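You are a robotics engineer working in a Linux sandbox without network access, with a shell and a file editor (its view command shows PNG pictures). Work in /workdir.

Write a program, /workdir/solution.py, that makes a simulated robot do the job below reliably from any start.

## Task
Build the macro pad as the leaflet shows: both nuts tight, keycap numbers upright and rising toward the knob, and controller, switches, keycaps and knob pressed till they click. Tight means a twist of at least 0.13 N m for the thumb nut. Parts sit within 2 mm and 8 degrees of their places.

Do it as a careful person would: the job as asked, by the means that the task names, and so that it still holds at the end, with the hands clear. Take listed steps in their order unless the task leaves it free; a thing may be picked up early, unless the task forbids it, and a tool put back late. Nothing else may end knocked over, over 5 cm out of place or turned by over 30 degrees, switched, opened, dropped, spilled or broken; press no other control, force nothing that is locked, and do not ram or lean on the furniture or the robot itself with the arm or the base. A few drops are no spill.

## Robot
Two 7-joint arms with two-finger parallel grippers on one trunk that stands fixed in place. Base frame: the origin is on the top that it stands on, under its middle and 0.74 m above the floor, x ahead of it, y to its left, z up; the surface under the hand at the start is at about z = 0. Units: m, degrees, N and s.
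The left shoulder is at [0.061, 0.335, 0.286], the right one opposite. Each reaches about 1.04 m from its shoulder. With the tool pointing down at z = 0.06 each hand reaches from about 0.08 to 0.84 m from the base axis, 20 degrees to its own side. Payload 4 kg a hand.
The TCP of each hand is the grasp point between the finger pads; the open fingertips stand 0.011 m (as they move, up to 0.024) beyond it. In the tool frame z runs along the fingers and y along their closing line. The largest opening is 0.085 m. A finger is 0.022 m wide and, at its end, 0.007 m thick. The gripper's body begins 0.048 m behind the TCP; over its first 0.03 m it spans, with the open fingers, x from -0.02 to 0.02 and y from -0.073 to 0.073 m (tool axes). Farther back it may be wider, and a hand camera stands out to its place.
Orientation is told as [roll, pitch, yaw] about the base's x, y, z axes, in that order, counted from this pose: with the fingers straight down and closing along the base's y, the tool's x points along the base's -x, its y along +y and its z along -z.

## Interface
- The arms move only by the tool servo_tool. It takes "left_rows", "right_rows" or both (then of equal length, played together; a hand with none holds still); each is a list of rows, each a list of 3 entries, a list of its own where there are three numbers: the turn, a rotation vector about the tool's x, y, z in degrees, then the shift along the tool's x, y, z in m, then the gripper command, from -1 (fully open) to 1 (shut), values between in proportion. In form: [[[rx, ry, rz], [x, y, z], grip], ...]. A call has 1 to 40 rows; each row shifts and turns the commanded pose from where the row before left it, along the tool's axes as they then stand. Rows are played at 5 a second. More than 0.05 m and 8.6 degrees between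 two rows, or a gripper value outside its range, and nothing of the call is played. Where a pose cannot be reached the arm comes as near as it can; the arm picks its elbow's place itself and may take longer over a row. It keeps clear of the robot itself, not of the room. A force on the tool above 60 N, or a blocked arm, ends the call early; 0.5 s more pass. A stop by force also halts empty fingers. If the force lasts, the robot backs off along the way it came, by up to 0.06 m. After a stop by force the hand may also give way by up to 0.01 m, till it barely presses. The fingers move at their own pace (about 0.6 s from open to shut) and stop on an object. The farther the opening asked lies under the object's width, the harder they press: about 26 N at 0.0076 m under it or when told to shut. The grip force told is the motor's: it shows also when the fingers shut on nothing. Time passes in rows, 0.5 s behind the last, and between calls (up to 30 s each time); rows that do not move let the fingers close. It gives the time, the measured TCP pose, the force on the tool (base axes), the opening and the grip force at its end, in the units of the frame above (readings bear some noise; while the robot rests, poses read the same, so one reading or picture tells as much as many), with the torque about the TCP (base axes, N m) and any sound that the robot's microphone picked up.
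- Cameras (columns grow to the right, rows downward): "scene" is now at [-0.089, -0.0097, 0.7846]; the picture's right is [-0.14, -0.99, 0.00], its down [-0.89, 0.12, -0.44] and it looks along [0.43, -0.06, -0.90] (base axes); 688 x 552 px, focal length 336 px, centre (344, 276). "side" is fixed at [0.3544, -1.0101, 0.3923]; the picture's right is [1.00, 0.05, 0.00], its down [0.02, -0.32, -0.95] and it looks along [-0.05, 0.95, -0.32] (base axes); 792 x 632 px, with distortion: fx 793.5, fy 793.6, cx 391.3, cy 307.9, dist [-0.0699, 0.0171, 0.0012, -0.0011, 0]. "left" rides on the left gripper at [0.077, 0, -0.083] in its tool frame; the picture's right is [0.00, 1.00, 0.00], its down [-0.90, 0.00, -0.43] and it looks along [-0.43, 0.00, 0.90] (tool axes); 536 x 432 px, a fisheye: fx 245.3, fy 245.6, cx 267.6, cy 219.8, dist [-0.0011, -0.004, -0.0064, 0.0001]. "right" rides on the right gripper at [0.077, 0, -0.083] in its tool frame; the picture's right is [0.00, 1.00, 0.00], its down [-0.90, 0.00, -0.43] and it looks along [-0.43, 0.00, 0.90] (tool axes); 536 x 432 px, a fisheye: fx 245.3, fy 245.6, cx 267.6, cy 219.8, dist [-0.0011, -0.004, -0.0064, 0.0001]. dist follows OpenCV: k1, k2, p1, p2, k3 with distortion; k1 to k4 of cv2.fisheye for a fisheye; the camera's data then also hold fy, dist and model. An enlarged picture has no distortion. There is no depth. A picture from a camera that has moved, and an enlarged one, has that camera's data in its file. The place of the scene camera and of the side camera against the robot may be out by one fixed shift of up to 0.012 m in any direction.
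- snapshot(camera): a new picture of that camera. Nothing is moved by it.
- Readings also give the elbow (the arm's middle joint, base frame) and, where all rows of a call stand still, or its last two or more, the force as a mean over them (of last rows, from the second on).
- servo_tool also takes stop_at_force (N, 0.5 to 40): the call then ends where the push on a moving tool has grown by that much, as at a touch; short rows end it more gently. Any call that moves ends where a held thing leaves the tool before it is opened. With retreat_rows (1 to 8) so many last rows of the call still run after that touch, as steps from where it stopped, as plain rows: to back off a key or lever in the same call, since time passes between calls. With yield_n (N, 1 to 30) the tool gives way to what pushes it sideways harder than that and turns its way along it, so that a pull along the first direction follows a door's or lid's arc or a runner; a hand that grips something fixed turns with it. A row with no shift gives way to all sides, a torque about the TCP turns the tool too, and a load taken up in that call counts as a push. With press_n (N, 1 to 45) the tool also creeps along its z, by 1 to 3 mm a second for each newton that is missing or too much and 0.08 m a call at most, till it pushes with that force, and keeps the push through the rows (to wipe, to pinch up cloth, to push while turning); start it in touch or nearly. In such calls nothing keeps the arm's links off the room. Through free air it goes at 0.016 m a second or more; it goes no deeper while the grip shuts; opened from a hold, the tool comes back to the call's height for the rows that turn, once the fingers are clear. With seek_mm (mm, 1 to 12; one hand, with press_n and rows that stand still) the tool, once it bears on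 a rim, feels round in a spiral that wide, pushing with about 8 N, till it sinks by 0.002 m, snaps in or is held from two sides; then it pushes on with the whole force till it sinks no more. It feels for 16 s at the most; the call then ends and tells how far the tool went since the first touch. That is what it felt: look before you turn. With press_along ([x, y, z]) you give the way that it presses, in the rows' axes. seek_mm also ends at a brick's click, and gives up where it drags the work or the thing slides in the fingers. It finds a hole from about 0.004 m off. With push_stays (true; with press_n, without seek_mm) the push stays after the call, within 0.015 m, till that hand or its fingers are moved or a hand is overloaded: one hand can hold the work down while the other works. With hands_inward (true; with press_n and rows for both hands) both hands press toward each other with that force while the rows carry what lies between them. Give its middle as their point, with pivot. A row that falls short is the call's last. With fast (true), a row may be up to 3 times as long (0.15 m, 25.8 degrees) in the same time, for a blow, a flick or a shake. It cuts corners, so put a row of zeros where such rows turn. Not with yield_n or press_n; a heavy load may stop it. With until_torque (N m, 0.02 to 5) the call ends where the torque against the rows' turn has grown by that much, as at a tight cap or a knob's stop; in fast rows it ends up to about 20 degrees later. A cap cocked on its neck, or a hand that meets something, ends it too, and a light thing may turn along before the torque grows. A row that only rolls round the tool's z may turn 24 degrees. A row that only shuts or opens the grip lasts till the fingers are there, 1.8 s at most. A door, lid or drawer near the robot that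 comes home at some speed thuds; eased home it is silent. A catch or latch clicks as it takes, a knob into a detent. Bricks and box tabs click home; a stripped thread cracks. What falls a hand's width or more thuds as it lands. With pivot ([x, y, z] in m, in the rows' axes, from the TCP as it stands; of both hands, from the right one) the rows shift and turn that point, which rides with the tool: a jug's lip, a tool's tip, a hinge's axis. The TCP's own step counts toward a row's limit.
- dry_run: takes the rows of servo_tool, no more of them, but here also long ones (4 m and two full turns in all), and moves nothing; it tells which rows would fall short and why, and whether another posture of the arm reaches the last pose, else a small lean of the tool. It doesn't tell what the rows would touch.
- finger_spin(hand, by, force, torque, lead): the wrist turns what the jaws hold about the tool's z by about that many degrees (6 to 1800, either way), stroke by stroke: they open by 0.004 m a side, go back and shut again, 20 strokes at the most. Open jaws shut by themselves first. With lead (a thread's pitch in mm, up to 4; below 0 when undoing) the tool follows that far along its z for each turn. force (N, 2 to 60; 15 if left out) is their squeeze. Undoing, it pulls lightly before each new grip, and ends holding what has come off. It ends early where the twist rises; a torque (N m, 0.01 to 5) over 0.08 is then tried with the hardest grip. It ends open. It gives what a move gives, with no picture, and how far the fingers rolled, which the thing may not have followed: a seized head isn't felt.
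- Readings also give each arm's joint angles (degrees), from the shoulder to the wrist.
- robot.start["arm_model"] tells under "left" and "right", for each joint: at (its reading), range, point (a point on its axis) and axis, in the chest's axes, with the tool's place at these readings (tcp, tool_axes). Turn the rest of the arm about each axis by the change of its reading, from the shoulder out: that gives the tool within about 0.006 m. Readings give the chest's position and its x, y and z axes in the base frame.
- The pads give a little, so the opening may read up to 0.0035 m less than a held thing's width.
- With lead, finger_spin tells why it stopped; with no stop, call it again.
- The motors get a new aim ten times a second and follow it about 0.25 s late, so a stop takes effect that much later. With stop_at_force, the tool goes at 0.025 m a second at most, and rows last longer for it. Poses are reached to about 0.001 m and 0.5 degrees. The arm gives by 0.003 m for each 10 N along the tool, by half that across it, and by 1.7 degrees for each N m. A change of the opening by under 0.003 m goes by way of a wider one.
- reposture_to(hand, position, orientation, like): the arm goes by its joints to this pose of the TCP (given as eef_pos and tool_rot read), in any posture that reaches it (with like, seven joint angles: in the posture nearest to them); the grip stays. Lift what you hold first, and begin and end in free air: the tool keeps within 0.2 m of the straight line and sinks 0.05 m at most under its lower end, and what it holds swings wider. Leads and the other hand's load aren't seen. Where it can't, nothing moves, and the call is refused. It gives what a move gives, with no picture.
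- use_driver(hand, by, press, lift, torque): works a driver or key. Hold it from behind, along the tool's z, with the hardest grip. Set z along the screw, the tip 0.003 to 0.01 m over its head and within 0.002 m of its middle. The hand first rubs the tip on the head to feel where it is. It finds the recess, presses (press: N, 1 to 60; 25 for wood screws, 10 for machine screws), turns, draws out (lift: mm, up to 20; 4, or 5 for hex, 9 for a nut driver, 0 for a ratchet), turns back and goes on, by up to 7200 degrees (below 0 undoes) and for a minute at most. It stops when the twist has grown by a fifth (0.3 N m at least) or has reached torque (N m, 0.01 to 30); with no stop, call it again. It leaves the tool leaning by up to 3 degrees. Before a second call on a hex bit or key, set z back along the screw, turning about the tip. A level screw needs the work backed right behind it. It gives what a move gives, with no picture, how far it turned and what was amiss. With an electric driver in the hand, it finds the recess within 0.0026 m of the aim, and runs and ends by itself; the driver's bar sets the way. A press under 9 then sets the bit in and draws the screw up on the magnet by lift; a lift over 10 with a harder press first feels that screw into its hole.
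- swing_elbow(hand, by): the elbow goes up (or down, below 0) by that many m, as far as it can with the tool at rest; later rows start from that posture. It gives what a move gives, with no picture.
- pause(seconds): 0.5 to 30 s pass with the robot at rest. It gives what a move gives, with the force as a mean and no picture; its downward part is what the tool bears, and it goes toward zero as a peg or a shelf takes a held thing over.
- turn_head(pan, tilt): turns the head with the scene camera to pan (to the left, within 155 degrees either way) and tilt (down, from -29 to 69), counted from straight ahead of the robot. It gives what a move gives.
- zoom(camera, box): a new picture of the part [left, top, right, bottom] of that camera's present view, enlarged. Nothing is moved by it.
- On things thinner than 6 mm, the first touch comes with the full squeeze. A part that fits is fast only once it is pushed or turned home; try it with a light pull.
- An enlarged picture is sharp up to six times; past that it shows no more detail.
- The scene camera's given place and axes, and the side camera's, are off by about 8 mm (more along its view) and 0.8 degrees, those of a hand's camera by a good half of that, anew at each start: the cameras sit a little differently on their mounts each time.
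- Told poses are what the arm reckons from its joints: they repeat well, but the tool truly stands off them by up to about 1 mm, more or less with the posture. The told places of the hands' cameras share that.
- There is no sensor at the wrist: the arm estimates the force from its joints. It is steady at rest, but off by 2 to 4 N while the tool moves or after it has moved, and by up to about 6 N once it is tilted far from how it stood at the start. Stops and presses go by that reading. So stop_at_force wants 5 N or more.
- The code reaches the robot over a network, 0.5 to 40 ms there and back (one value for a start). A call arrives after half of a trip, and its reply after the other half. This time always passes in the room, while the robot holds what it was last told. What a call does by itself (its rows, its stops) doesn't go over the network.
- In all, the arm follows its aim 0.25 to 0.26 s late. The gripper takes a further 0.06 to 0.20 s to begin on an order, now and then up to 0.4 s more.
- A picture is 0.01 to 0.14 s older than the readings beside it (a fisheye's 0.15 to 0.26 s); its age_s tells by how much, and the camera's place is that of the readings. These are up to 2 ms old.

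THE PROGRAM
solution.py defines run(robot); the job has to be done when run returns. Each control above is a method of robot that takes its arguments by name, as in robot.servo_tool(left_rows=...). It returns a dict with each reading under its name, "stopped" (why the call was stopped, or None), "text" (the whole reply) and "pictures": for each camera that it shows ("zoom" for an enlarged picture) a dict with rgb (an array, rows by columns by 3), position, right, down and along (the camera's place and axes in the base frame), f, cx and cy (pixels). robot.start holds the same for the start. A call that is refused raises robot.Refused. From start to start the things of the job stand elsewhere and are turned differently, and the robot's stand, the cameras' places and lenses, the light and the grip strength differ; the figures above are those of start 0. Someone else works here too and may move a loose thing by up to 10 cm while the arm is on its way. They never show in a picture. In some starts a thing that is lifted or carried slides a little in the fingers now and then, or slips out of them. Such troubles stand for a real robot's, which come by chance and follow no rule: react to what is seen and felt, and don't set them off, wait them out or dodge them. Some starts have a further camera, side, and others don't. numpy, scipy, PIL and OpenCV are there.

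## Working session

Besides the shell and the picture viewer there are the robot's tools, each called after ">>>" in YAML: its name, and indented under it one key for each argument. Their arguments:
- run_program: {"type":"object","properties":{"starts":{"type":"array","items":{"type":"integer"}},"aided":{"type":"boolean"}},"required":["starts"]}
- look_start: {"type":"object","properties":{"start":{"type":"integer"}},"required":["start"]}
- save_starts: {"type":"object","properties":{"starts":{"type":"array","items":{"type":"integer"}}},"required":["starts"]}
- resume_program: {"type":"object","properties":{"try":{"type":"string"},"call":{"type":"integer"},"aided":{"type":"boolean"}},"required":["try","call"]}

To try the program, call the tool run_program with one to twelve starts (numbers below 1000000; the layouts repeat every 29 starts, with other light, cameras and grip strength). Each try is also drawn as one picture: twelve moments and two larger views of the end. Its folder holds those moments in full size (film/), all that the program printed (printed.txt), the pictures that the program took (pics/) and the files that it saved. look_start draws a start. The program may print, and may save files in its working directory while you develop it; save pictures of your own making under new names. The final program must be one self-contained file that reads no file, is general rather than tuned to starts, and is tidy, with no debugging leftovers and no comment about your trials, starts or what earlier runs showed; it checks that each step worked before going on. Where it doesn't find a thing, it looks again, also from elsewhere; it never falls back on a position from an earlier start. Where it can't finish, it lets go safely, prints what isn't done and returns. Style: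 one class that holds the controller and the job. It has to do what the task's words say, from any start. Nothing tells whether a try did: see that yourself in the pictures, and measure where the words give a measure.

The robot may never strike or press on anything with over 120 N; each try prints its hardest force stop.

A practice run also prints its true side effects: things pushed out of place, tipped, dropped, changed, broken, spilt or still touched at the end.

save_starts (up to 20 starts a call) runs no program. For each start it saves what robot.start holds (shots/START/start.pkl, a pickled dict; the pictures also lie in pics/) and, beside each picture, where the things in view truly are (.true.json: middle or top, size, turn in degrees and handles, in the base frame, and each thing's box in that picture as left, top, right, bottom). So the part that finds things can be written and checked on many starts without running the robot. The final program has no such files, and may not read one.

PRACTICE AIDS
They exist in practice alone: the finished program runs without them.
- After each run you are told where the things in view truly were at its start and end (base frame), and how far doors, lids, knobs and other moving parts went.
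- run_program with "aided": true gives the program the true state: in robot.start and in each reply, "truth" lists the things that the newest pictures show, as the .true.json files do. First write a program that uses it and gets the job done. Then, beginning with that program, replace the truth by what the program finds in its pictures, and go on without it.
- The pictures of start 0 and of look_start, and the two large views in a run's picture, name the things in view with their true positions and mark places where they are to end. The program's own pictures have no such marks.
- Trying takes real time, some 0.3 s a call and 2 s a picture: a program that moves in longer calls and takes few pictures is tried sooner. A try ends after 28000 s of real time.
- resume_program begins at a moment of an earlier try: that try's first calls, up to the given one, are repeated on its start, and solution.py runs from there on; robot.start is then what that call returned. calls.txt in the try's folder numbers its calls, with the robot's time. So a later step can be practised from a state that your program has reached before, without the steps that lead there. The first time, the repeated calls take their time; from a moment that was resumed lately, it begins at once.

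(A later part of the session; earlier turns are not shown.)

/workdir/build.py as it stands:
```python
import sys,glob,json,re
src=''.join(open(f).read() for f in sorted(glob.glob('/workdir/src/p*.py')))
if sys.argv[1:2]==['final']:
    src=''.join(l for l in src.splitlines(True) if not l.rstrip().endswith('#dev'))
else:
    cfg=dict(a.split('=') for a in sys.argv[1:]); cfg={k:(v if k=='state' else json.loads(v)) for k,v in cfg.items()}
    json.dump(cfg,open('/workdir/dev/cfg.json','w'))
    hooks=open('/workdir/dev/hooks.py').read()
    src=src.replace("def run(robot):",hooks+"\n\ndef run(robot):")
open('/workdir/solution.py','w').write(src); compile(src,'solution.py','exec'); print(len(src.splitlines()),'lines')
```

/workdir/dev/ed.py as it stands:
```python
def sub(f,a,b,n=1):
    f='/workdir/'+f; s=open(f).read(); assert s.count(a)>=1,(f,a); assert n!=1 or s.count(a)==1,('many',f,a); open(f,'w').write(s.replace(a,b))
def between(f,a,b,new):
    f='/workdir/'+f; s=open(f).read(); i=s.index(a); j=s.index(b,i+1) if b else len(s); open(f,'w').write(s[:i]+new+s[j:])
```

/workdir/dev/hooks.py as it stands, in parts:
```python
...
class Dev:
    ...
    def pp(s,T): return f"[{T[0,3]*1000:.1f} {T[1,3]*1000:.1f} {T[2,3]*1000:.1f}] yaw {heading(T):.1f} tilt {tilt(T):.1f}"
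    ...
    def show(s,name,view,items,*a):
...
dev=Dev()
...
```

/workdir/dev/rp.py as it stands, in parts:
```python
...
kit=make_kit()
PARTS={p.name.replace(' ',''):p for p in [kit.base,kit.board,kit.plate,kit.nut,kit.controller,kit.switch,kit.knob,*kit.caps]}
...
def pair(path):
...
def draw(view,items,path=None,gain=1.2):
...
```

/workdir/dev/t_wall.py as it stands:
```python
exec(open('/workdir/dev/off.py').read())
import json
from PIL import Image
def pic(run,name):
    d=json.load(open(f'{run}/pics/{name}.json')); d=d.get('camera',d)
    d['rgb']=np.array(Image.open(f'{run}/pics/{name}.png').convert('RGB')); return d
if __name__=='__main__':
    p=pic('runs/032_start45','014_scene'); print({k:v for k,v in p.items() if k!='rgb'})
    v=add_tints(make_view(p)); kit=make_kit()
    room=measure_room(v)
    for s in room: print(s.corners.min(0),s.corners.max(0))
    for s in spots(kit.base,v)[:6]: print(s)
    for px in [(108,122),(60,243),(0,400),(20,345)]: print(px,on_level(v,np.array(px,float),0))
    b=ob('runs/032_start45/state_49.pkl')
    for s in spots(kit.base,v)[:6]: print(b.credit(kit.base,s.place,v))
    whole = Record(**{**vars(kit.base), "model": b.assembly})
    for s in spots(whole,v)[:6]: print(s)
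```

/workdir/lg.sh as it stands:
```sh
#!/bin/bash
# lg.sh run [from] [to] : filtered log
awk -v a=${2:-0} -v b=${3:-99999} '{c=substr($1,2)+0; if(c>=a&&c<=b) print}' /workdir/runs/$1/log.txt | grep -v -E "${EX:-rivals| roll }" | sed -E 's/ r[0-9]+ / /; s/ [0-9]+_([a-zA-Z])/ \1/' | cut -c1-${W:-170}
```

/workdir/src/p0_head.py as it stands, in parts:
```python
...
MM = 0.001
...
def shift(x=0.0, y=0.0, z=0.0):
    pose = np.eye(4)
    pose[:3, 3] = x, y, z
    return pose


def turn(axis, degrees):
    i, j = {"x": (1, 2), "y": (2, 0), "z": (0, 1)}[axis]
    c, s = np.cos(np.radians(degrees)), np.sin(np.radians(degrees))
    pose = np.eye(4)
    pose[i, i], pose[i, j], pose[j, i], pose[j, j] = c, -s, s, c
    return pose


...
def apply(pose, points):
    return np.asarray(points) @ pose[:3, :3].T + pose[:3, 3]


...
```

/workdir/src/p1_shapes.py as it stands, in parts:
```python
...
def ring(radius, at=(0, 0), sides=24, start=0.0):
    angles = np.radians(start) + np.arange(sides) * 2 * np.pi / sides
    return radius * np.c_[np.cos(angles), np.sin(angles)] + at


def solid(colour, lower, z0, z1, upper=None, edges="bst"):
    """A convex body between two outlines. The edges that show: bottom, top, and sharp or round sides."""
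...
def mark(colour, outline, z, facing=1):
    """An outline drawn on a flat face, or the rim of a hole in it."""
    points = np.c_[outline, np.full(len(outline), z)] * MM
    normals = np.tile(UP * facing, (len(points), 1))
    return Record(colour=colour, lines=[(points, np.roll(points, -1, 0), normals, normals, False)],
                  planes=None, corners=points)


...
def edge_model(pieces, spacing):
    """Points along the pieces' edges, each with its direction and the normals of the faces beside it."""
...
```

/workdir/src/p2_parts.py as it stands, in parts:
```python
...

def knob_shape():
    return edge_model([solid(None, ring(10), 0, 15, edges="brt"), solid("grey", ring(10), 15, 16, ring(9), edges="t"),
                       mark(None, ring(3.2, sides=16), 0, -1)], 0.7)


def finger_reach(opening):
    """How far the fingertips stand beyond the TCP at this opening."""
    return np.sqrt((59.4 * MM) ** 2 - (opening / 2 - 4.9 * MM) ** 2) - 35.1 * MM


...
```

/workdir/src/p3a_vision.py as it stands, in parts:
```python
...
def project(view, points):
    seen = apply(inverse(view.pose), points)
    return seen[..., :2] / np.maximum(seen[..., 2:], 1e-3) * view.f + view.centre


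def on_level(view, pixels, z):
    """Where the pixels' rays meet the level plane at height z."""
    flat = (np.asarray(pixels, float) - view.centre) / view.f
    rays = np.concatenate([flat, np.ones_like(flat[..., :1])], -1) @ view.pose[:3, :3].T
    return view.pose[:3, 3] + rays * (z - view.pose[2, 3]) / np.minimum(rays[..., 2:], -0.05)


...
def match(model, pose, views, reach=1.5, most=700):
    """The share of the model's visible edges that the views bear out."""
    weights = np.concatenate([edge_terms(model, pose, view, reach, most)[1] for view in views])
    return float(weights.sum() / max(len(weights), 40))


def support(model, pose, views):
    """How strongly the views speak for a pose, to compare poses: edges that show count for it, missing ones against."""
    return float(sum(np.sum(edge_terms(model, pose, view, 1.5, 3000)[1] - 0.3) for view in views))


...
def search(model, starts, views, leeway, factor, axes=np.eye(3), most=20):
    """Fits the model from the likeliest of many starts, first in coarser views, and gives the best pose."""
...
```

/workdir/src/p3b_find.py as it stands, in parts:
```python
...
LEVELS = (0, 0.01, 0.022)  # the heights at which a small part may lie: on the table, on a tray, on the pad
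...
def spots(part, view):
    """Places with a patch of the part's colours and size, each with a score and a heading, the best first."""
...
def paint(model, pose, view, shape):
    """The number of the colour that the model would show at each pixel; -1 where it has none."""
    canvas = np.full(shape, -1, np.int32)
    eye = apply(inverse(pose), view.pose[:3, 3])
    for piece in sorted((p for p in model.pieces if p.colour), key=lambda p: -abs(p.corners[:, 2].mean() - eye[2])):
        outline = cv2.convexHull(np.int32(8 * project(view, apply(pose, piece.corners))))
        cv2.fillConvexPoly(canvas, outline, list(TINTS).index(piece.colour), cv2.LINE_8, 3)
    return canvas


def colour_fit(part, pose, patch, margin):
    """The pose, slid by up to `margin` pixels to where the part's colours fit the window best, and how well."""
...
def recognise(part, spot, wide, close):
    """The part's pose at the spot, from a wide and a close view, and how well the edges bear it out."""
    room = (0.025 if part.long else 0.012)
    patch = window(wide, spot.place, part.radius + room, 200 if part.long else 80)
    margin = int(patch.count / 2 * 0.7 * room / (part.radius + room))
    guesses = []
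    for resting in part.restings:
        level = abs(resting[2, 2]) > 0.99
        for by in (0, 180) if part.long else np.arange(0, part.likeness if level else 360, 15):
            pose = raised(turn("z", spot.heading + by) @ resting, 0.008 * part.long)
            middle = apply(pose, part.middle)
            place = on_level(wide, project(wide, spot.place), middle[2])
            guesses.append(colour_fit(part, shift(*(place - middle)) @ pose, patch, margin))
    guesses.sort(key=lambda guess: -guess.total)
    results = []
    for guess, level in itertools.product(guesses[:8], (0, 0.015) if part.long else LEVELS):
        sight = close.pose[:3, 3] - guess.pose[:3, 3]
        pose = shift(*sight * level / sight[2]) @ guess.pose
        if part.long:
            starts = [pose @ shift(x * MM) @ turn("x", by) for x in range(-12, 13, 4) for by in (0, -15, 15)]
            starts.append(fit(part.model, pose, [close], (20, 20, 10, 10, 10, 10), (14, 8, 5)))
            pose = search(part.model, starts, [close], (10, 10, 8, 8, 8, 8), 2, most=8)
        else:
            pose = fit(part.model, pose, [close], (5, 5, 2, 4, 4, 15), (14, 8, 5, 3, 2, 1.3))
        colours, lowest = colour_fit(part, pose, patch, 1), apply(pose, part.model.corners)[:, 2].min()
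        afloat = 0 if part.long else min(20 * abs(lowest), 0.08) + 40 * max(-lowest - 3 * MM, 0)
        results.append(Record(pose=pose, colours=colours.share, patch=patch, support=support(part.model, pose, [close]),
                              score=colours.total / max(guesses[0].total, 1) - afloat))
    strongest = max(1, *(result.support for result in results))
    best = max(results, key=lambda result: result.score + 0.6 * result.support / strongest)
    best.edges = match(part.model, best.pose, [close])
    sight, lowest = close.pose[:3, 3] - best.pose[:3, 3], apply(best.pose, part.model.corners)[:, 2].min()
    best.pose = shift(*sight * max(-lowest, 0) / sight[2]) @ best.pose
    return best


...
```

View /tmp/m.png

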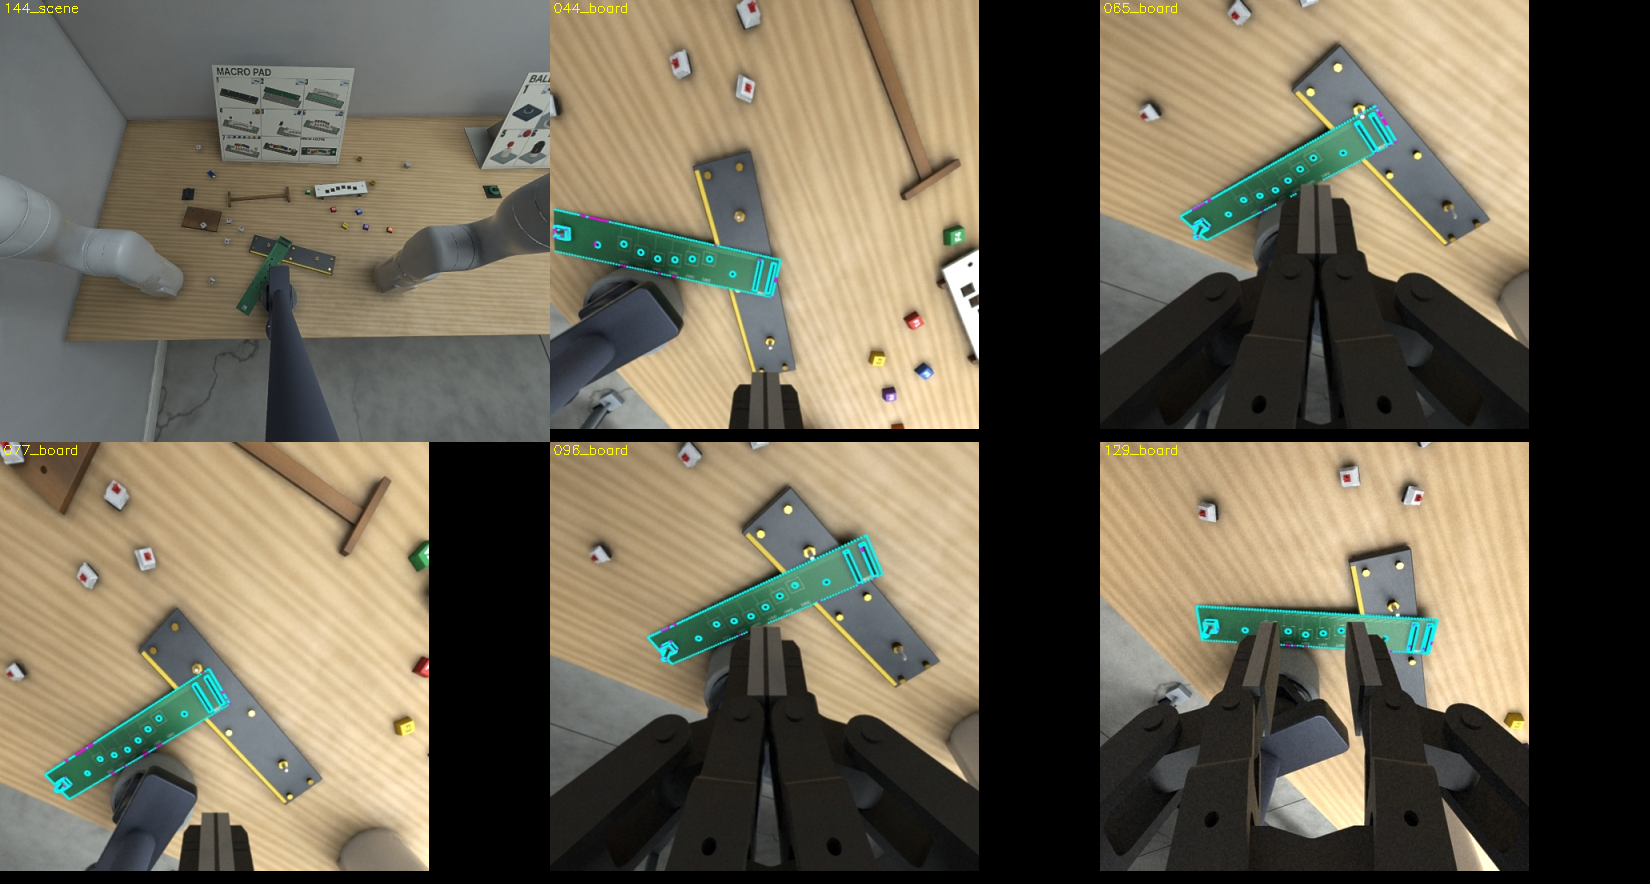

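```bash
cd /workdir; python3 - <<'EOF'
import glob,os,cv2,numpy as np
out=[]
for s in (92,64,74):
    L=sorted(glob.glob(f'/workdir/runs/037_start{s}/pics/*_scene.png'),key=lambda f:int(os.path.basename(f).split('_')[0]))
    im=cv2.imread(L[-1])[70:430]; out.append(cv2.resize(np.clip(im*1.3,0,255).astype(np.uint8),None,fx=1.25,fy=1.25,interpolation=cv2.INTER_CUBIC))
cv2.imwrite('/tmp/m.png',np.vstack(out))
EOF
export EX="rivals| roll | via | off | refused| pad | shut| down " W=100; ./lg.sh 037_start74 1676 2000 | awk '$3!="knob" || $4>0.4' | head -30
```

```text
c1676 t2210 held 0.579 [-0.20 -0.86 0.10] [1.07 0.08 -0.35] 0.018
c1676 t2210 seating 0.035 0.003 0.022 [90 40 -0 92 7 39 142] 169.785
c1679 t2212 held 0.489 [0.10 -0.43 -0.21] [-0.18 0.10 -0.02] 0.018
c1683 t2216 held 0.537 [0.05 0.14 -0.03] [0.07 -0.03 -0.01] 0.018
c1683 t2216 pad 0.767 [1.04 -0.43 0.11] [202.8 207.9 0.5] yaw 170.3 tilt 0.0
c1685 t2219 set in stopped in row 5 (right [0.06 0.37 11.00] (-0.900 2.900 -1.800)
c1687 t2220 held 0.501 [-0.13 0.07 0.08] [-0.46 1.01 0.08] 0.018
c1688 t2221 seating 0.007 0.003 0.023 [90 40 -0 93 9 37 140] 168.685
c1692 t2224 held 0.558 [0.37 0.18 0.01] [0.05 0.09 0.06] 0.018
c1692 t2224 pad 0.753 [-0.05 0.10 -0.13] [202.7 208.0 0.4] yaw 170.2 tilt 0.0
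c1694 t2226 set in stopped in row 5 (right [-0.14 0.28 10.99] (-0.600 1.600 -0.900)
c1696 t2227 held 0.515 [-0.02 -0.01 0.08] [-0.13 0.46 0.05] 0.018
c1697 t2229 seating 0.007 0.003 0.024 [90 40 -0 94 10 37 139] 168.122
c1701 t2232 held 0.544 [0.12 -0.20 -0.16] [0.07 0.05 0.11] 0.018
c1701 t2232 pad 0.764 [0.15 -0.15 0.03] [202.9 207.9 0.4] yaw 170.2 tilt 0.1
c1705 t2236 set in stopped in row 5 (right [0.04 0.24 11.06] (0.500 3.700 0.100)
c1707 t2237 held 0.515 [-0.09 0.14 0.07] [-0.04 0.39 -0.01] 0.018
c1720 t2253 knob 0.751 0.741 0.837 [303.5 -0.5 17.3] yaw -0.6 tilt 179.5
c1723 t2260 drag [0.03 0.02 0] -0.010 (0.200 2.100 0.000)
c1724 t2262 dragged [0.03 0.02 -0.02] (-1.600 2.100 -0.400)
c1729 t2266 knob 0.869 0.511 0.624 [310.8 4.4 17.6] yaw -6.4 tilt 179.5
c1732 t2274 drag [0.03 0.02 0] -0.010 (0.900 2.600 0.000)
c1733 t2276 dragged [0.03 0.02 -0.02] (-3.400 2.600 -0.700)
c1738 t2279 knob 0.862 0.559 0.659 [318.0 8.7 17.6] yaw 3.5 tilt 179.4
c1741 t2287 drag [0.03 0.02 0] -0.010 (-0.700 2.800 0.400)
c1742 t2289 dragged [0.03 0.02 -0.02] (-0.700 2.800 -1.800)
c1994 t2741 FAILED knob the knob is nowhere to be seen
c1999 t2750 ===== 18 None
```

View /tmp/m.png

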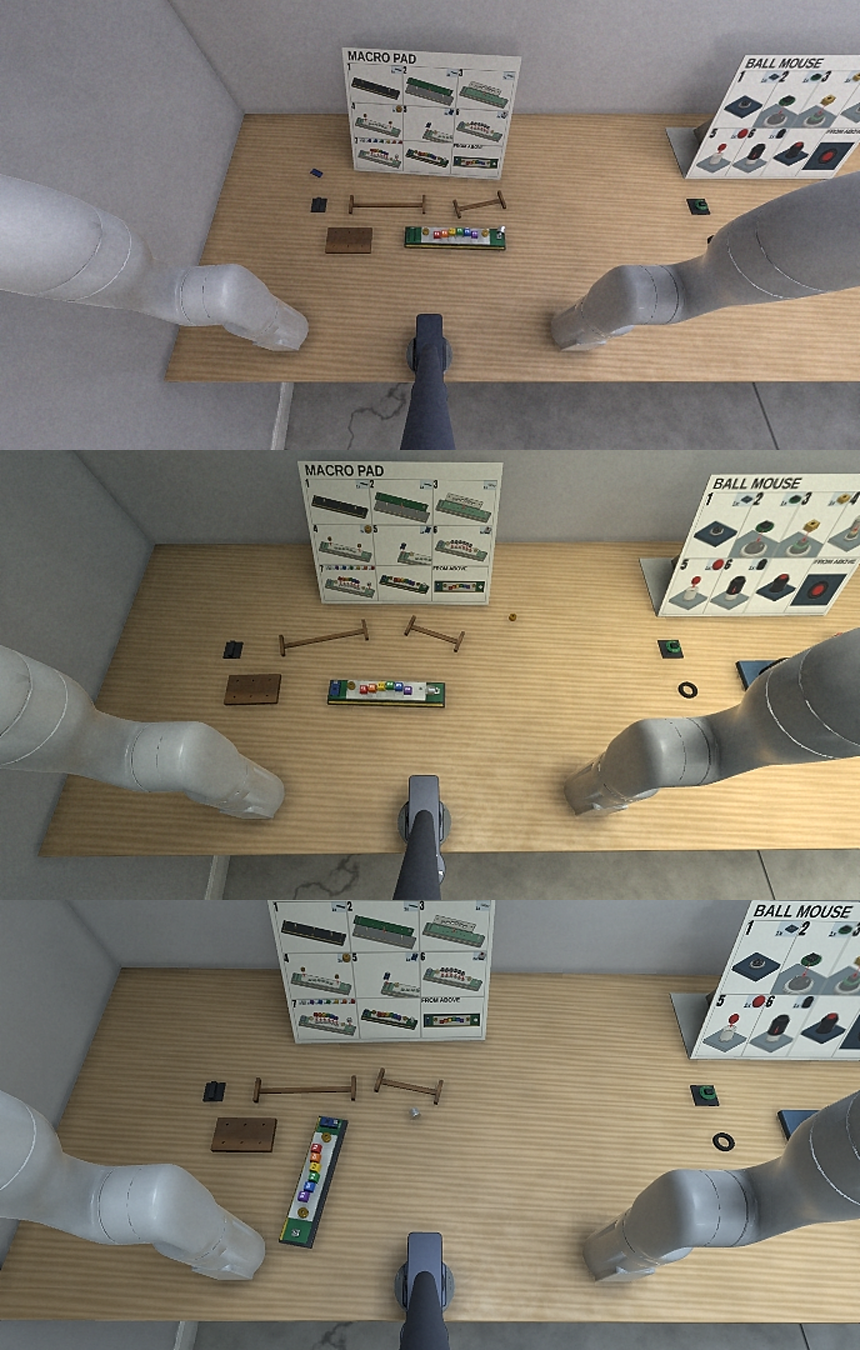

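```bash
cd /workdir; export EX="rivals| roll | via | off | refused| pad | shut| down " W=100; ./lg.sh 037_start74 1742 2000 | awk '$3=="knob" && $6>0.5' | head -8; cat > /tmp/t.py <<'EOF'
exec(open('/workdir/dev/rp.py').read())
part=kit.knob; ims=[]
L=['118/dbg/1254','118/dbg/1284','118/dbg/1328','92/dbg/1406','92/dbg/1407','64/dbg/1435']
L+=['74/dbg/'+f.split('/')[-1].split('_')[0] for f in sorted(glob.glob('runs/037_start74/dbg/17[4-6]?_knob.pkl'))][:2]
for n in L:
    close=dbg(f'runs/037_start{n}_knob.pkl'); t=time.time(); best=[]
    c=apply(close.poses[0],part.middle)
    for level in (0,0.02):
        p=on_level(close,project(close,c),0.01+level)
        starts=[shift(*(p-apply(turn('z',by)@part.restings[1],part.middle)+(x*MM,y*MM,0)))@turn('z',by)@part.restings[1] for by in range(0,360,15) for x in range(-8,9,4) for y in range(-8,9,4)]
        best.append(search(part.model,starts,[close],(5,5,1,2,2,15),4))
    pose=max(best,key=lambda p:support(part.model,p,[close]))
    print(n,[(dev.pp(p),round(match(part.model,p,[close]),2),round(support(part.model,p,[close]))) for p in best],round(time.time()-t,1))
    ims.append(draw(close,[(part.model,pose)],None,1.0)[60:372,100:436])
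cv2.imwrite('/tmp/m.png',np.vstack([np.hstack(ims[:4]),np.hstack(ims[4:8])]))
EOF
python3 /tmp/t.py
```

```text
c1747 t2292 knob 0.269 0.316 0.715 [342.1 22.9 0.8] yaw -3.5 tilt 4.7
c1777 t2335 knob 0.233 0.372 0.723 [332.3 16.8 31.8] yaw 114.5 tilt 91.7
c1903 t2574 knob 0.271 0.433 0.523 [400.7 -590.4 0.3] yaw 0.0 tilt 0.3
118/dbg/1254 [('[334.8 -132.9 9.2] yaw 28.6 tilt 85.7', 0.64, 79), ('[329.5 -142.8 29.9] yaw 115.4 tilt 90.5', 0.32, 4)] 1.7
118/dbg/1284 [('[333.6 -132.2 9.7] yaw 28.6 tilt 87.5', 0.55, 37), ('[329.9 -138.2 30.0] yaw 119.5 tilt 87.3', 0.37, 11)] 1.6
118/dbg/1328 [('[338.5 -129.7 10.1] yaw 28.9 tilt 88.0', 0.48, 26), ('[330.0 -138.5 29.4] yaw 119.4 tilt 86.8', 0.36, 9)] 1.7
92/dbg/1406 [('[300.1 -168.9 9.8] yaw -3.1 tilt 90.0', 0.39, 14), ('[311.4 -175.6 29.4] yaw -19.8 tilt 90.6', 0.4, 19)] 1.6
92/dbg/1407 [('[312.1 -189.7 11.9] yaw 161.2 tilt 85.5', 0.55, 39), ('[301.4 -181.6 29.2] yaw 71.2 tilt 86.0', 0.73, 98)] 1.6
64/dbg/1435 [('[278.6 -28.2 9.3] yaw 178.8 tilt 89.9', 0.32, 4), ('[289.1 -21.8 29.6] yaw -86.0 tilt 90.7', 0.31, 2)] 1.6
74/dbg/1747 [('[348.2 27.4 10.2] yaw -63.6 tilt 88.3', 0.51, 32), ('[339.1 35.2 29.8] yaw 30.7 tilt 84.4', 0.32, 4)] 1.7
74/dbg/1751 [('[279.9 180.3 10.0] yaw -10.5 tilt 91.5', 0.49, 35), ('[272.9 180.0 30.1] yaw -10.3 tilt 92.5', 0.42, 18)] 1.6
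```

View /tmp/m.png

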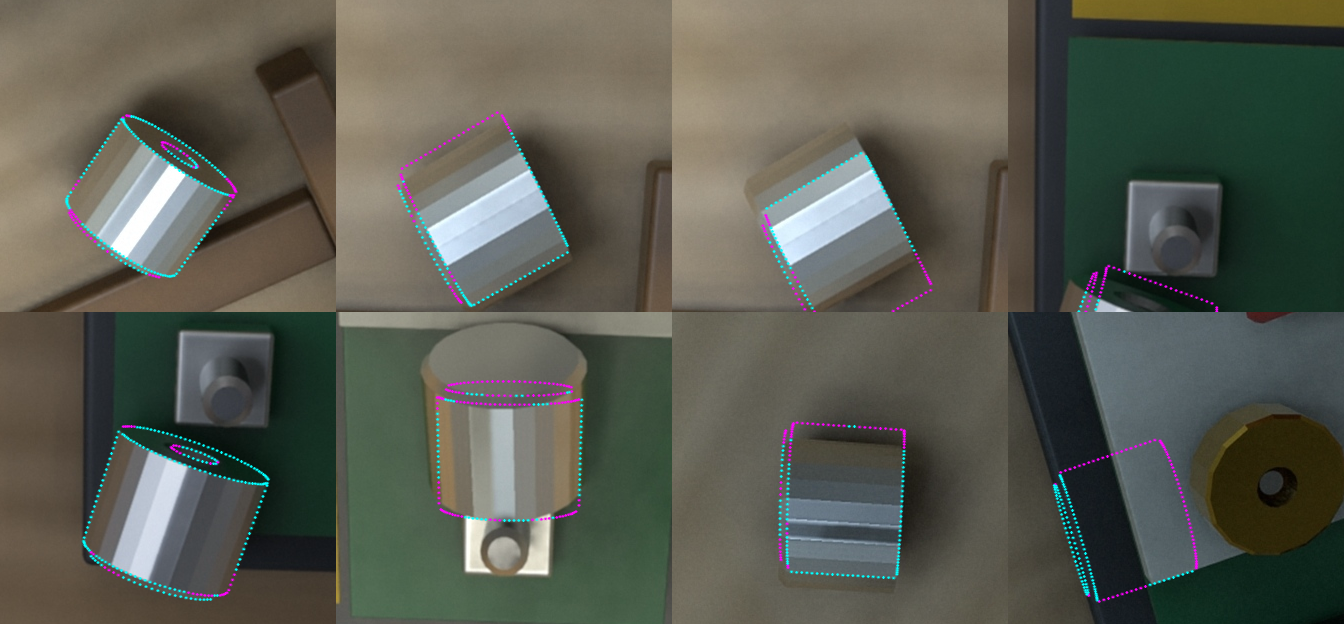

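```bash
cd /workdir; cat > /tmp/e.py <<'EOF'
exec(open('/workdir/dev/ed.py').read())
between('src/p2_parts.py','def knob_shape():','def finger_reach','''def knob_shape():
    """Its side mirrors the table, all but a band down the middle."""
    return edge_model([solid("wood", ring(10), 0, 15, edges="brt"), solid("grey", ring(10), 15, 16, ring(9), edges="t"),
                       solid("grey", ring(5.5), 0, 15, edges=""), solid("grey", ring(10), 0, 1, edges=""),
                       mark(None, ring(3.2, sides=16), 0, -1)], 0.7)


''')
sub('src/p3b_find.py','''    for piece in sorted((p for p in model.pieces if p.colour), key=lambda p: -abs(p.corners[:, 2].mean() - eye[2])):
''','''    coloured = [piece for piece in model.pieces if piece.colour]
    for piece in sorted(coloured, key=lambda piece: -abs(piece.corners[:, 2].mean().round(6) - eye[2])):
''')
sub('src/p3b_find.py','''    guesses = []
    for resting in part.restings:
        level = abs(resting[2, 2]) > 0.99
''','''    guesses, leaders = [], []
    for resting in part.restings:
        level, own = abs(resting[2, 2]) > 0.99, []
''')
sub('src/p3b_find.py','''            guesses.append(colour_fit(part, shift(*(place - middle)) @ pose, patch, margin))
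    guesses.sort(key=lambda guess: -guess.total)
    results = []
    for guess, level in itertools.product(guesses[:8], (0, 0.015) if part.long else LEVELS):
''','''            own.append(colour_fit(part, shift(*(place - middle)) @ pose, patch, margin))
        own.sort(key=lambda guess: -guess.total)
        leaders, guesses = leaders + own[:1], guesses + own[1:]
    guesses = leaders + sorted(guesses, key=lambda guess: -guess.total)[:7]
    results, fullest = [], max(1, *(guess.total for guess in leaders))
    for guess, level in itertools.product(guesses, (0, 0.015) if part.long else LEVELS):
''')
sub('src/p3b_find.py','colours.total / max(guesses[0].total, 1) - afloat','colours.total / fullest - afloat')
EOF
python3 /tmp/e.py; python3 build.py; cat > dev/t_rec.py <<'EOF'
exec(open('/workdir/dev/rp.py').read())
def replay(path,show=None):
    part=PARTS[path.split('_')[-1][:-4]]; wide,close=pair(path); old=close.poses[0]
    c=on_level(close,close.centre,0.01); sp=min(spots(part,wide) or [Record(place=c,heading=0,score=0)],key=lambda s:np.linalg.norm(s.place-c))
    f=recognise(part,sp,wide,close)
    if show is not None: show.append(draw(close,[(part.model,f.pose)],None,1.0)[60:372,100:436])
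    return part,old,match(part.model,old,[close]),f,sp
if __name__=='__main__':
    ims=[]
    for n in ['118/dbg/1254','118/dbg/1284','118/dbg/1328','92/dbg/1407','64/dbg/1435','74/dbg/1747','74/dbg/1777','118/dbg/1285','105/dbg/1734','74/dbg/1598','74/dbg/1562','74/dbg/1529']:
        part,old,e,f,sp=replay(f'runs/037_start{n}_knob.pkl',ims); print(n,round(e,2),dev.pp(old),'->',round(f.edges,2),round(f.colours,2),dev.pp(f.pose))
    part,old,e,f,sp=replay('runs/037_start64/dbg/333_nut.pkl'); print(round(f.edges,2),dev.pp(f.pose))
    cv2.imwrite('/tmp/m.png',cv2.resize(np.vstack([np.hstack(ims[:6]),np.hstack(ims[6:12])]),None,fx=0.7,fy=0.7,interpolation=cv2.INTER_AREA))
EOF
python3 dev/t_rec.py
```

```text
1946 lines
118/dbg/1254 0.29 [326.3 -144.0 19.2] yaw 115.9 tilt 90.3 -> 0.54 0.08 [290.6 -144.4 32.0] yaw -89.7 tilt 94.2
118/dbg/1284 0.37 [327.4 -139.5 30.9] yaw 119.9 tilt 85.0 -> 0.61 0.37 [334.8 -131.8 10.0] yaw 28.6 tilt 86.0
118/dbg/1328 0.24 [326.6 -147.2 19.8] yaw 118.6 tilt 87.1 -> 0.0 0.35 [446.1 -104.8 38.0] yaw 0.0 tilt 180.0
92/dbg/1407 0.3 [316.7 -182.7 0.9] yaw -2.3 tilt 4.8 -> 0.73 0.38 [301.4 -181.6 29.3] yaw 71.2 tilt 85.9
64/dbg/1435 0.3 [278.7 -13.2 10.0] yaw 0.6 tilt 86.7 -> 0.32 0.1 [294.2 -39.2 34.7] yaw 178.0 tilt 94.6
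74/dbg/1747 0.25 [342.1 22.9 0.8] yaw -3.5 tilt 4.7 -> 0.0 0.19 [400.8 -49.6 38.0] yaw 0.0 tilt 180.0
74/dbg/1777 0.23 [332.3 16.8 31.8] yaw 114.5 tilt 91.7 -> 0.0 0.41 [447.5 22.3 38.0] yaw 0.0 tilt 180.0
118/dbg/1285 0.56 [285.0 -145.9 32.2] yaw 91.9 tilt 94.3 -> 0.0 0.37 [342.7 -144.7 10.0] yaw -150.0 tilt 90.0
105/dbg/1734 0.61 [199.7 221.0 0.9] yaw 3.3 tilt 0.2 -> 0.0 0.26 [296.2 212.2 38.0] yaw 0.0 tilt 180.0
74/dbg/1598 0.6 [327.2 63.4 1.8] yaw 2.3 tilt 0.4 -> 0.76 0.69 [327.4 63.4 16.9] yaw 2.0 tilt 179.5
74/dbg/1562 0.64 [74.4 157.0 2.6] yaw 2.9 tilt 0.5 -> 0.0 0.45 [125.5 201.9 32.0] yaw 90.0 tilt 90.0
74/dbg/1529 0.63 [267.9 -320.3 1.6] yaw 5.2 tilt 0.1 -> 0.63 0.63 [267.9 -320.3 1.6] yaw 5.2 tilt 0.1
0.79 [489.0 -218.7 0.5] yaw 0.9 tilt 0.5
```

```bash
cd /workdir; ls; wc -l src/*; cat build.py; cat dev/ed.py
```

```text
__pycache__
build.py
dev
devlib.py
dump.py
lg.sh
mont.py
pics
runs
shots
solution.py
src
start0
summ.py
    88 src/p0_head.py
    86 src/p1_shapes.py
   170 src/p2_parts.py
   131 src/p3a_vision.py
   184 src/p3b_find.py
   191 src/p4_arm.py
   246 src/p6a_robot.py
   166 src/p6b_look.py
   262 src/p6c_carry.py
   341 src/p6d_job.py
  1865 total
import sys,glob,json,re
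src=''.join(open(f).read() for f in sorted(glob.glob('/workdir/src/p*.py')))
if sys.argv[1:2]==['final']:
    src=''.join(l for l in src.splitlines(True) if not l.rstrip().endswith('#dev'))
else:
    cfg=dict(a.split('=') for a in sys.argv[1:]); cfg={k:(v if k=='state' else json.loads(v)) for k,v in cfg.items()}
    json.dump(cfg,open('/workdir/dev/cfg.json','w'))
    hooks=open('/workdir/dev/hooks.py').read()
    src=src.replace("def run(robot):",hooks+"\n\ndef run(robot):")
open('/workdir/solution.py','w').write(src); compile(src,'solution.py','exec'); print(len(src.splitlines()),'lines')
def sub(f,a,b,n=1):
    f='/workdir/'+f; s=open(f).read(); assert s.count(a)>=1,(f,a); assert n!=1 or s.count(a)==1,('many',f,a); open(f,'w').write(s.replace(a,b))
def between(f,a,b,new):
    f='/workdir/'+f; s=open(f).read(); i=s.index(a); j=s.index(b,i+1) if b else len(s); open(f,'w').write(s[:i]+new+s[j:])
```

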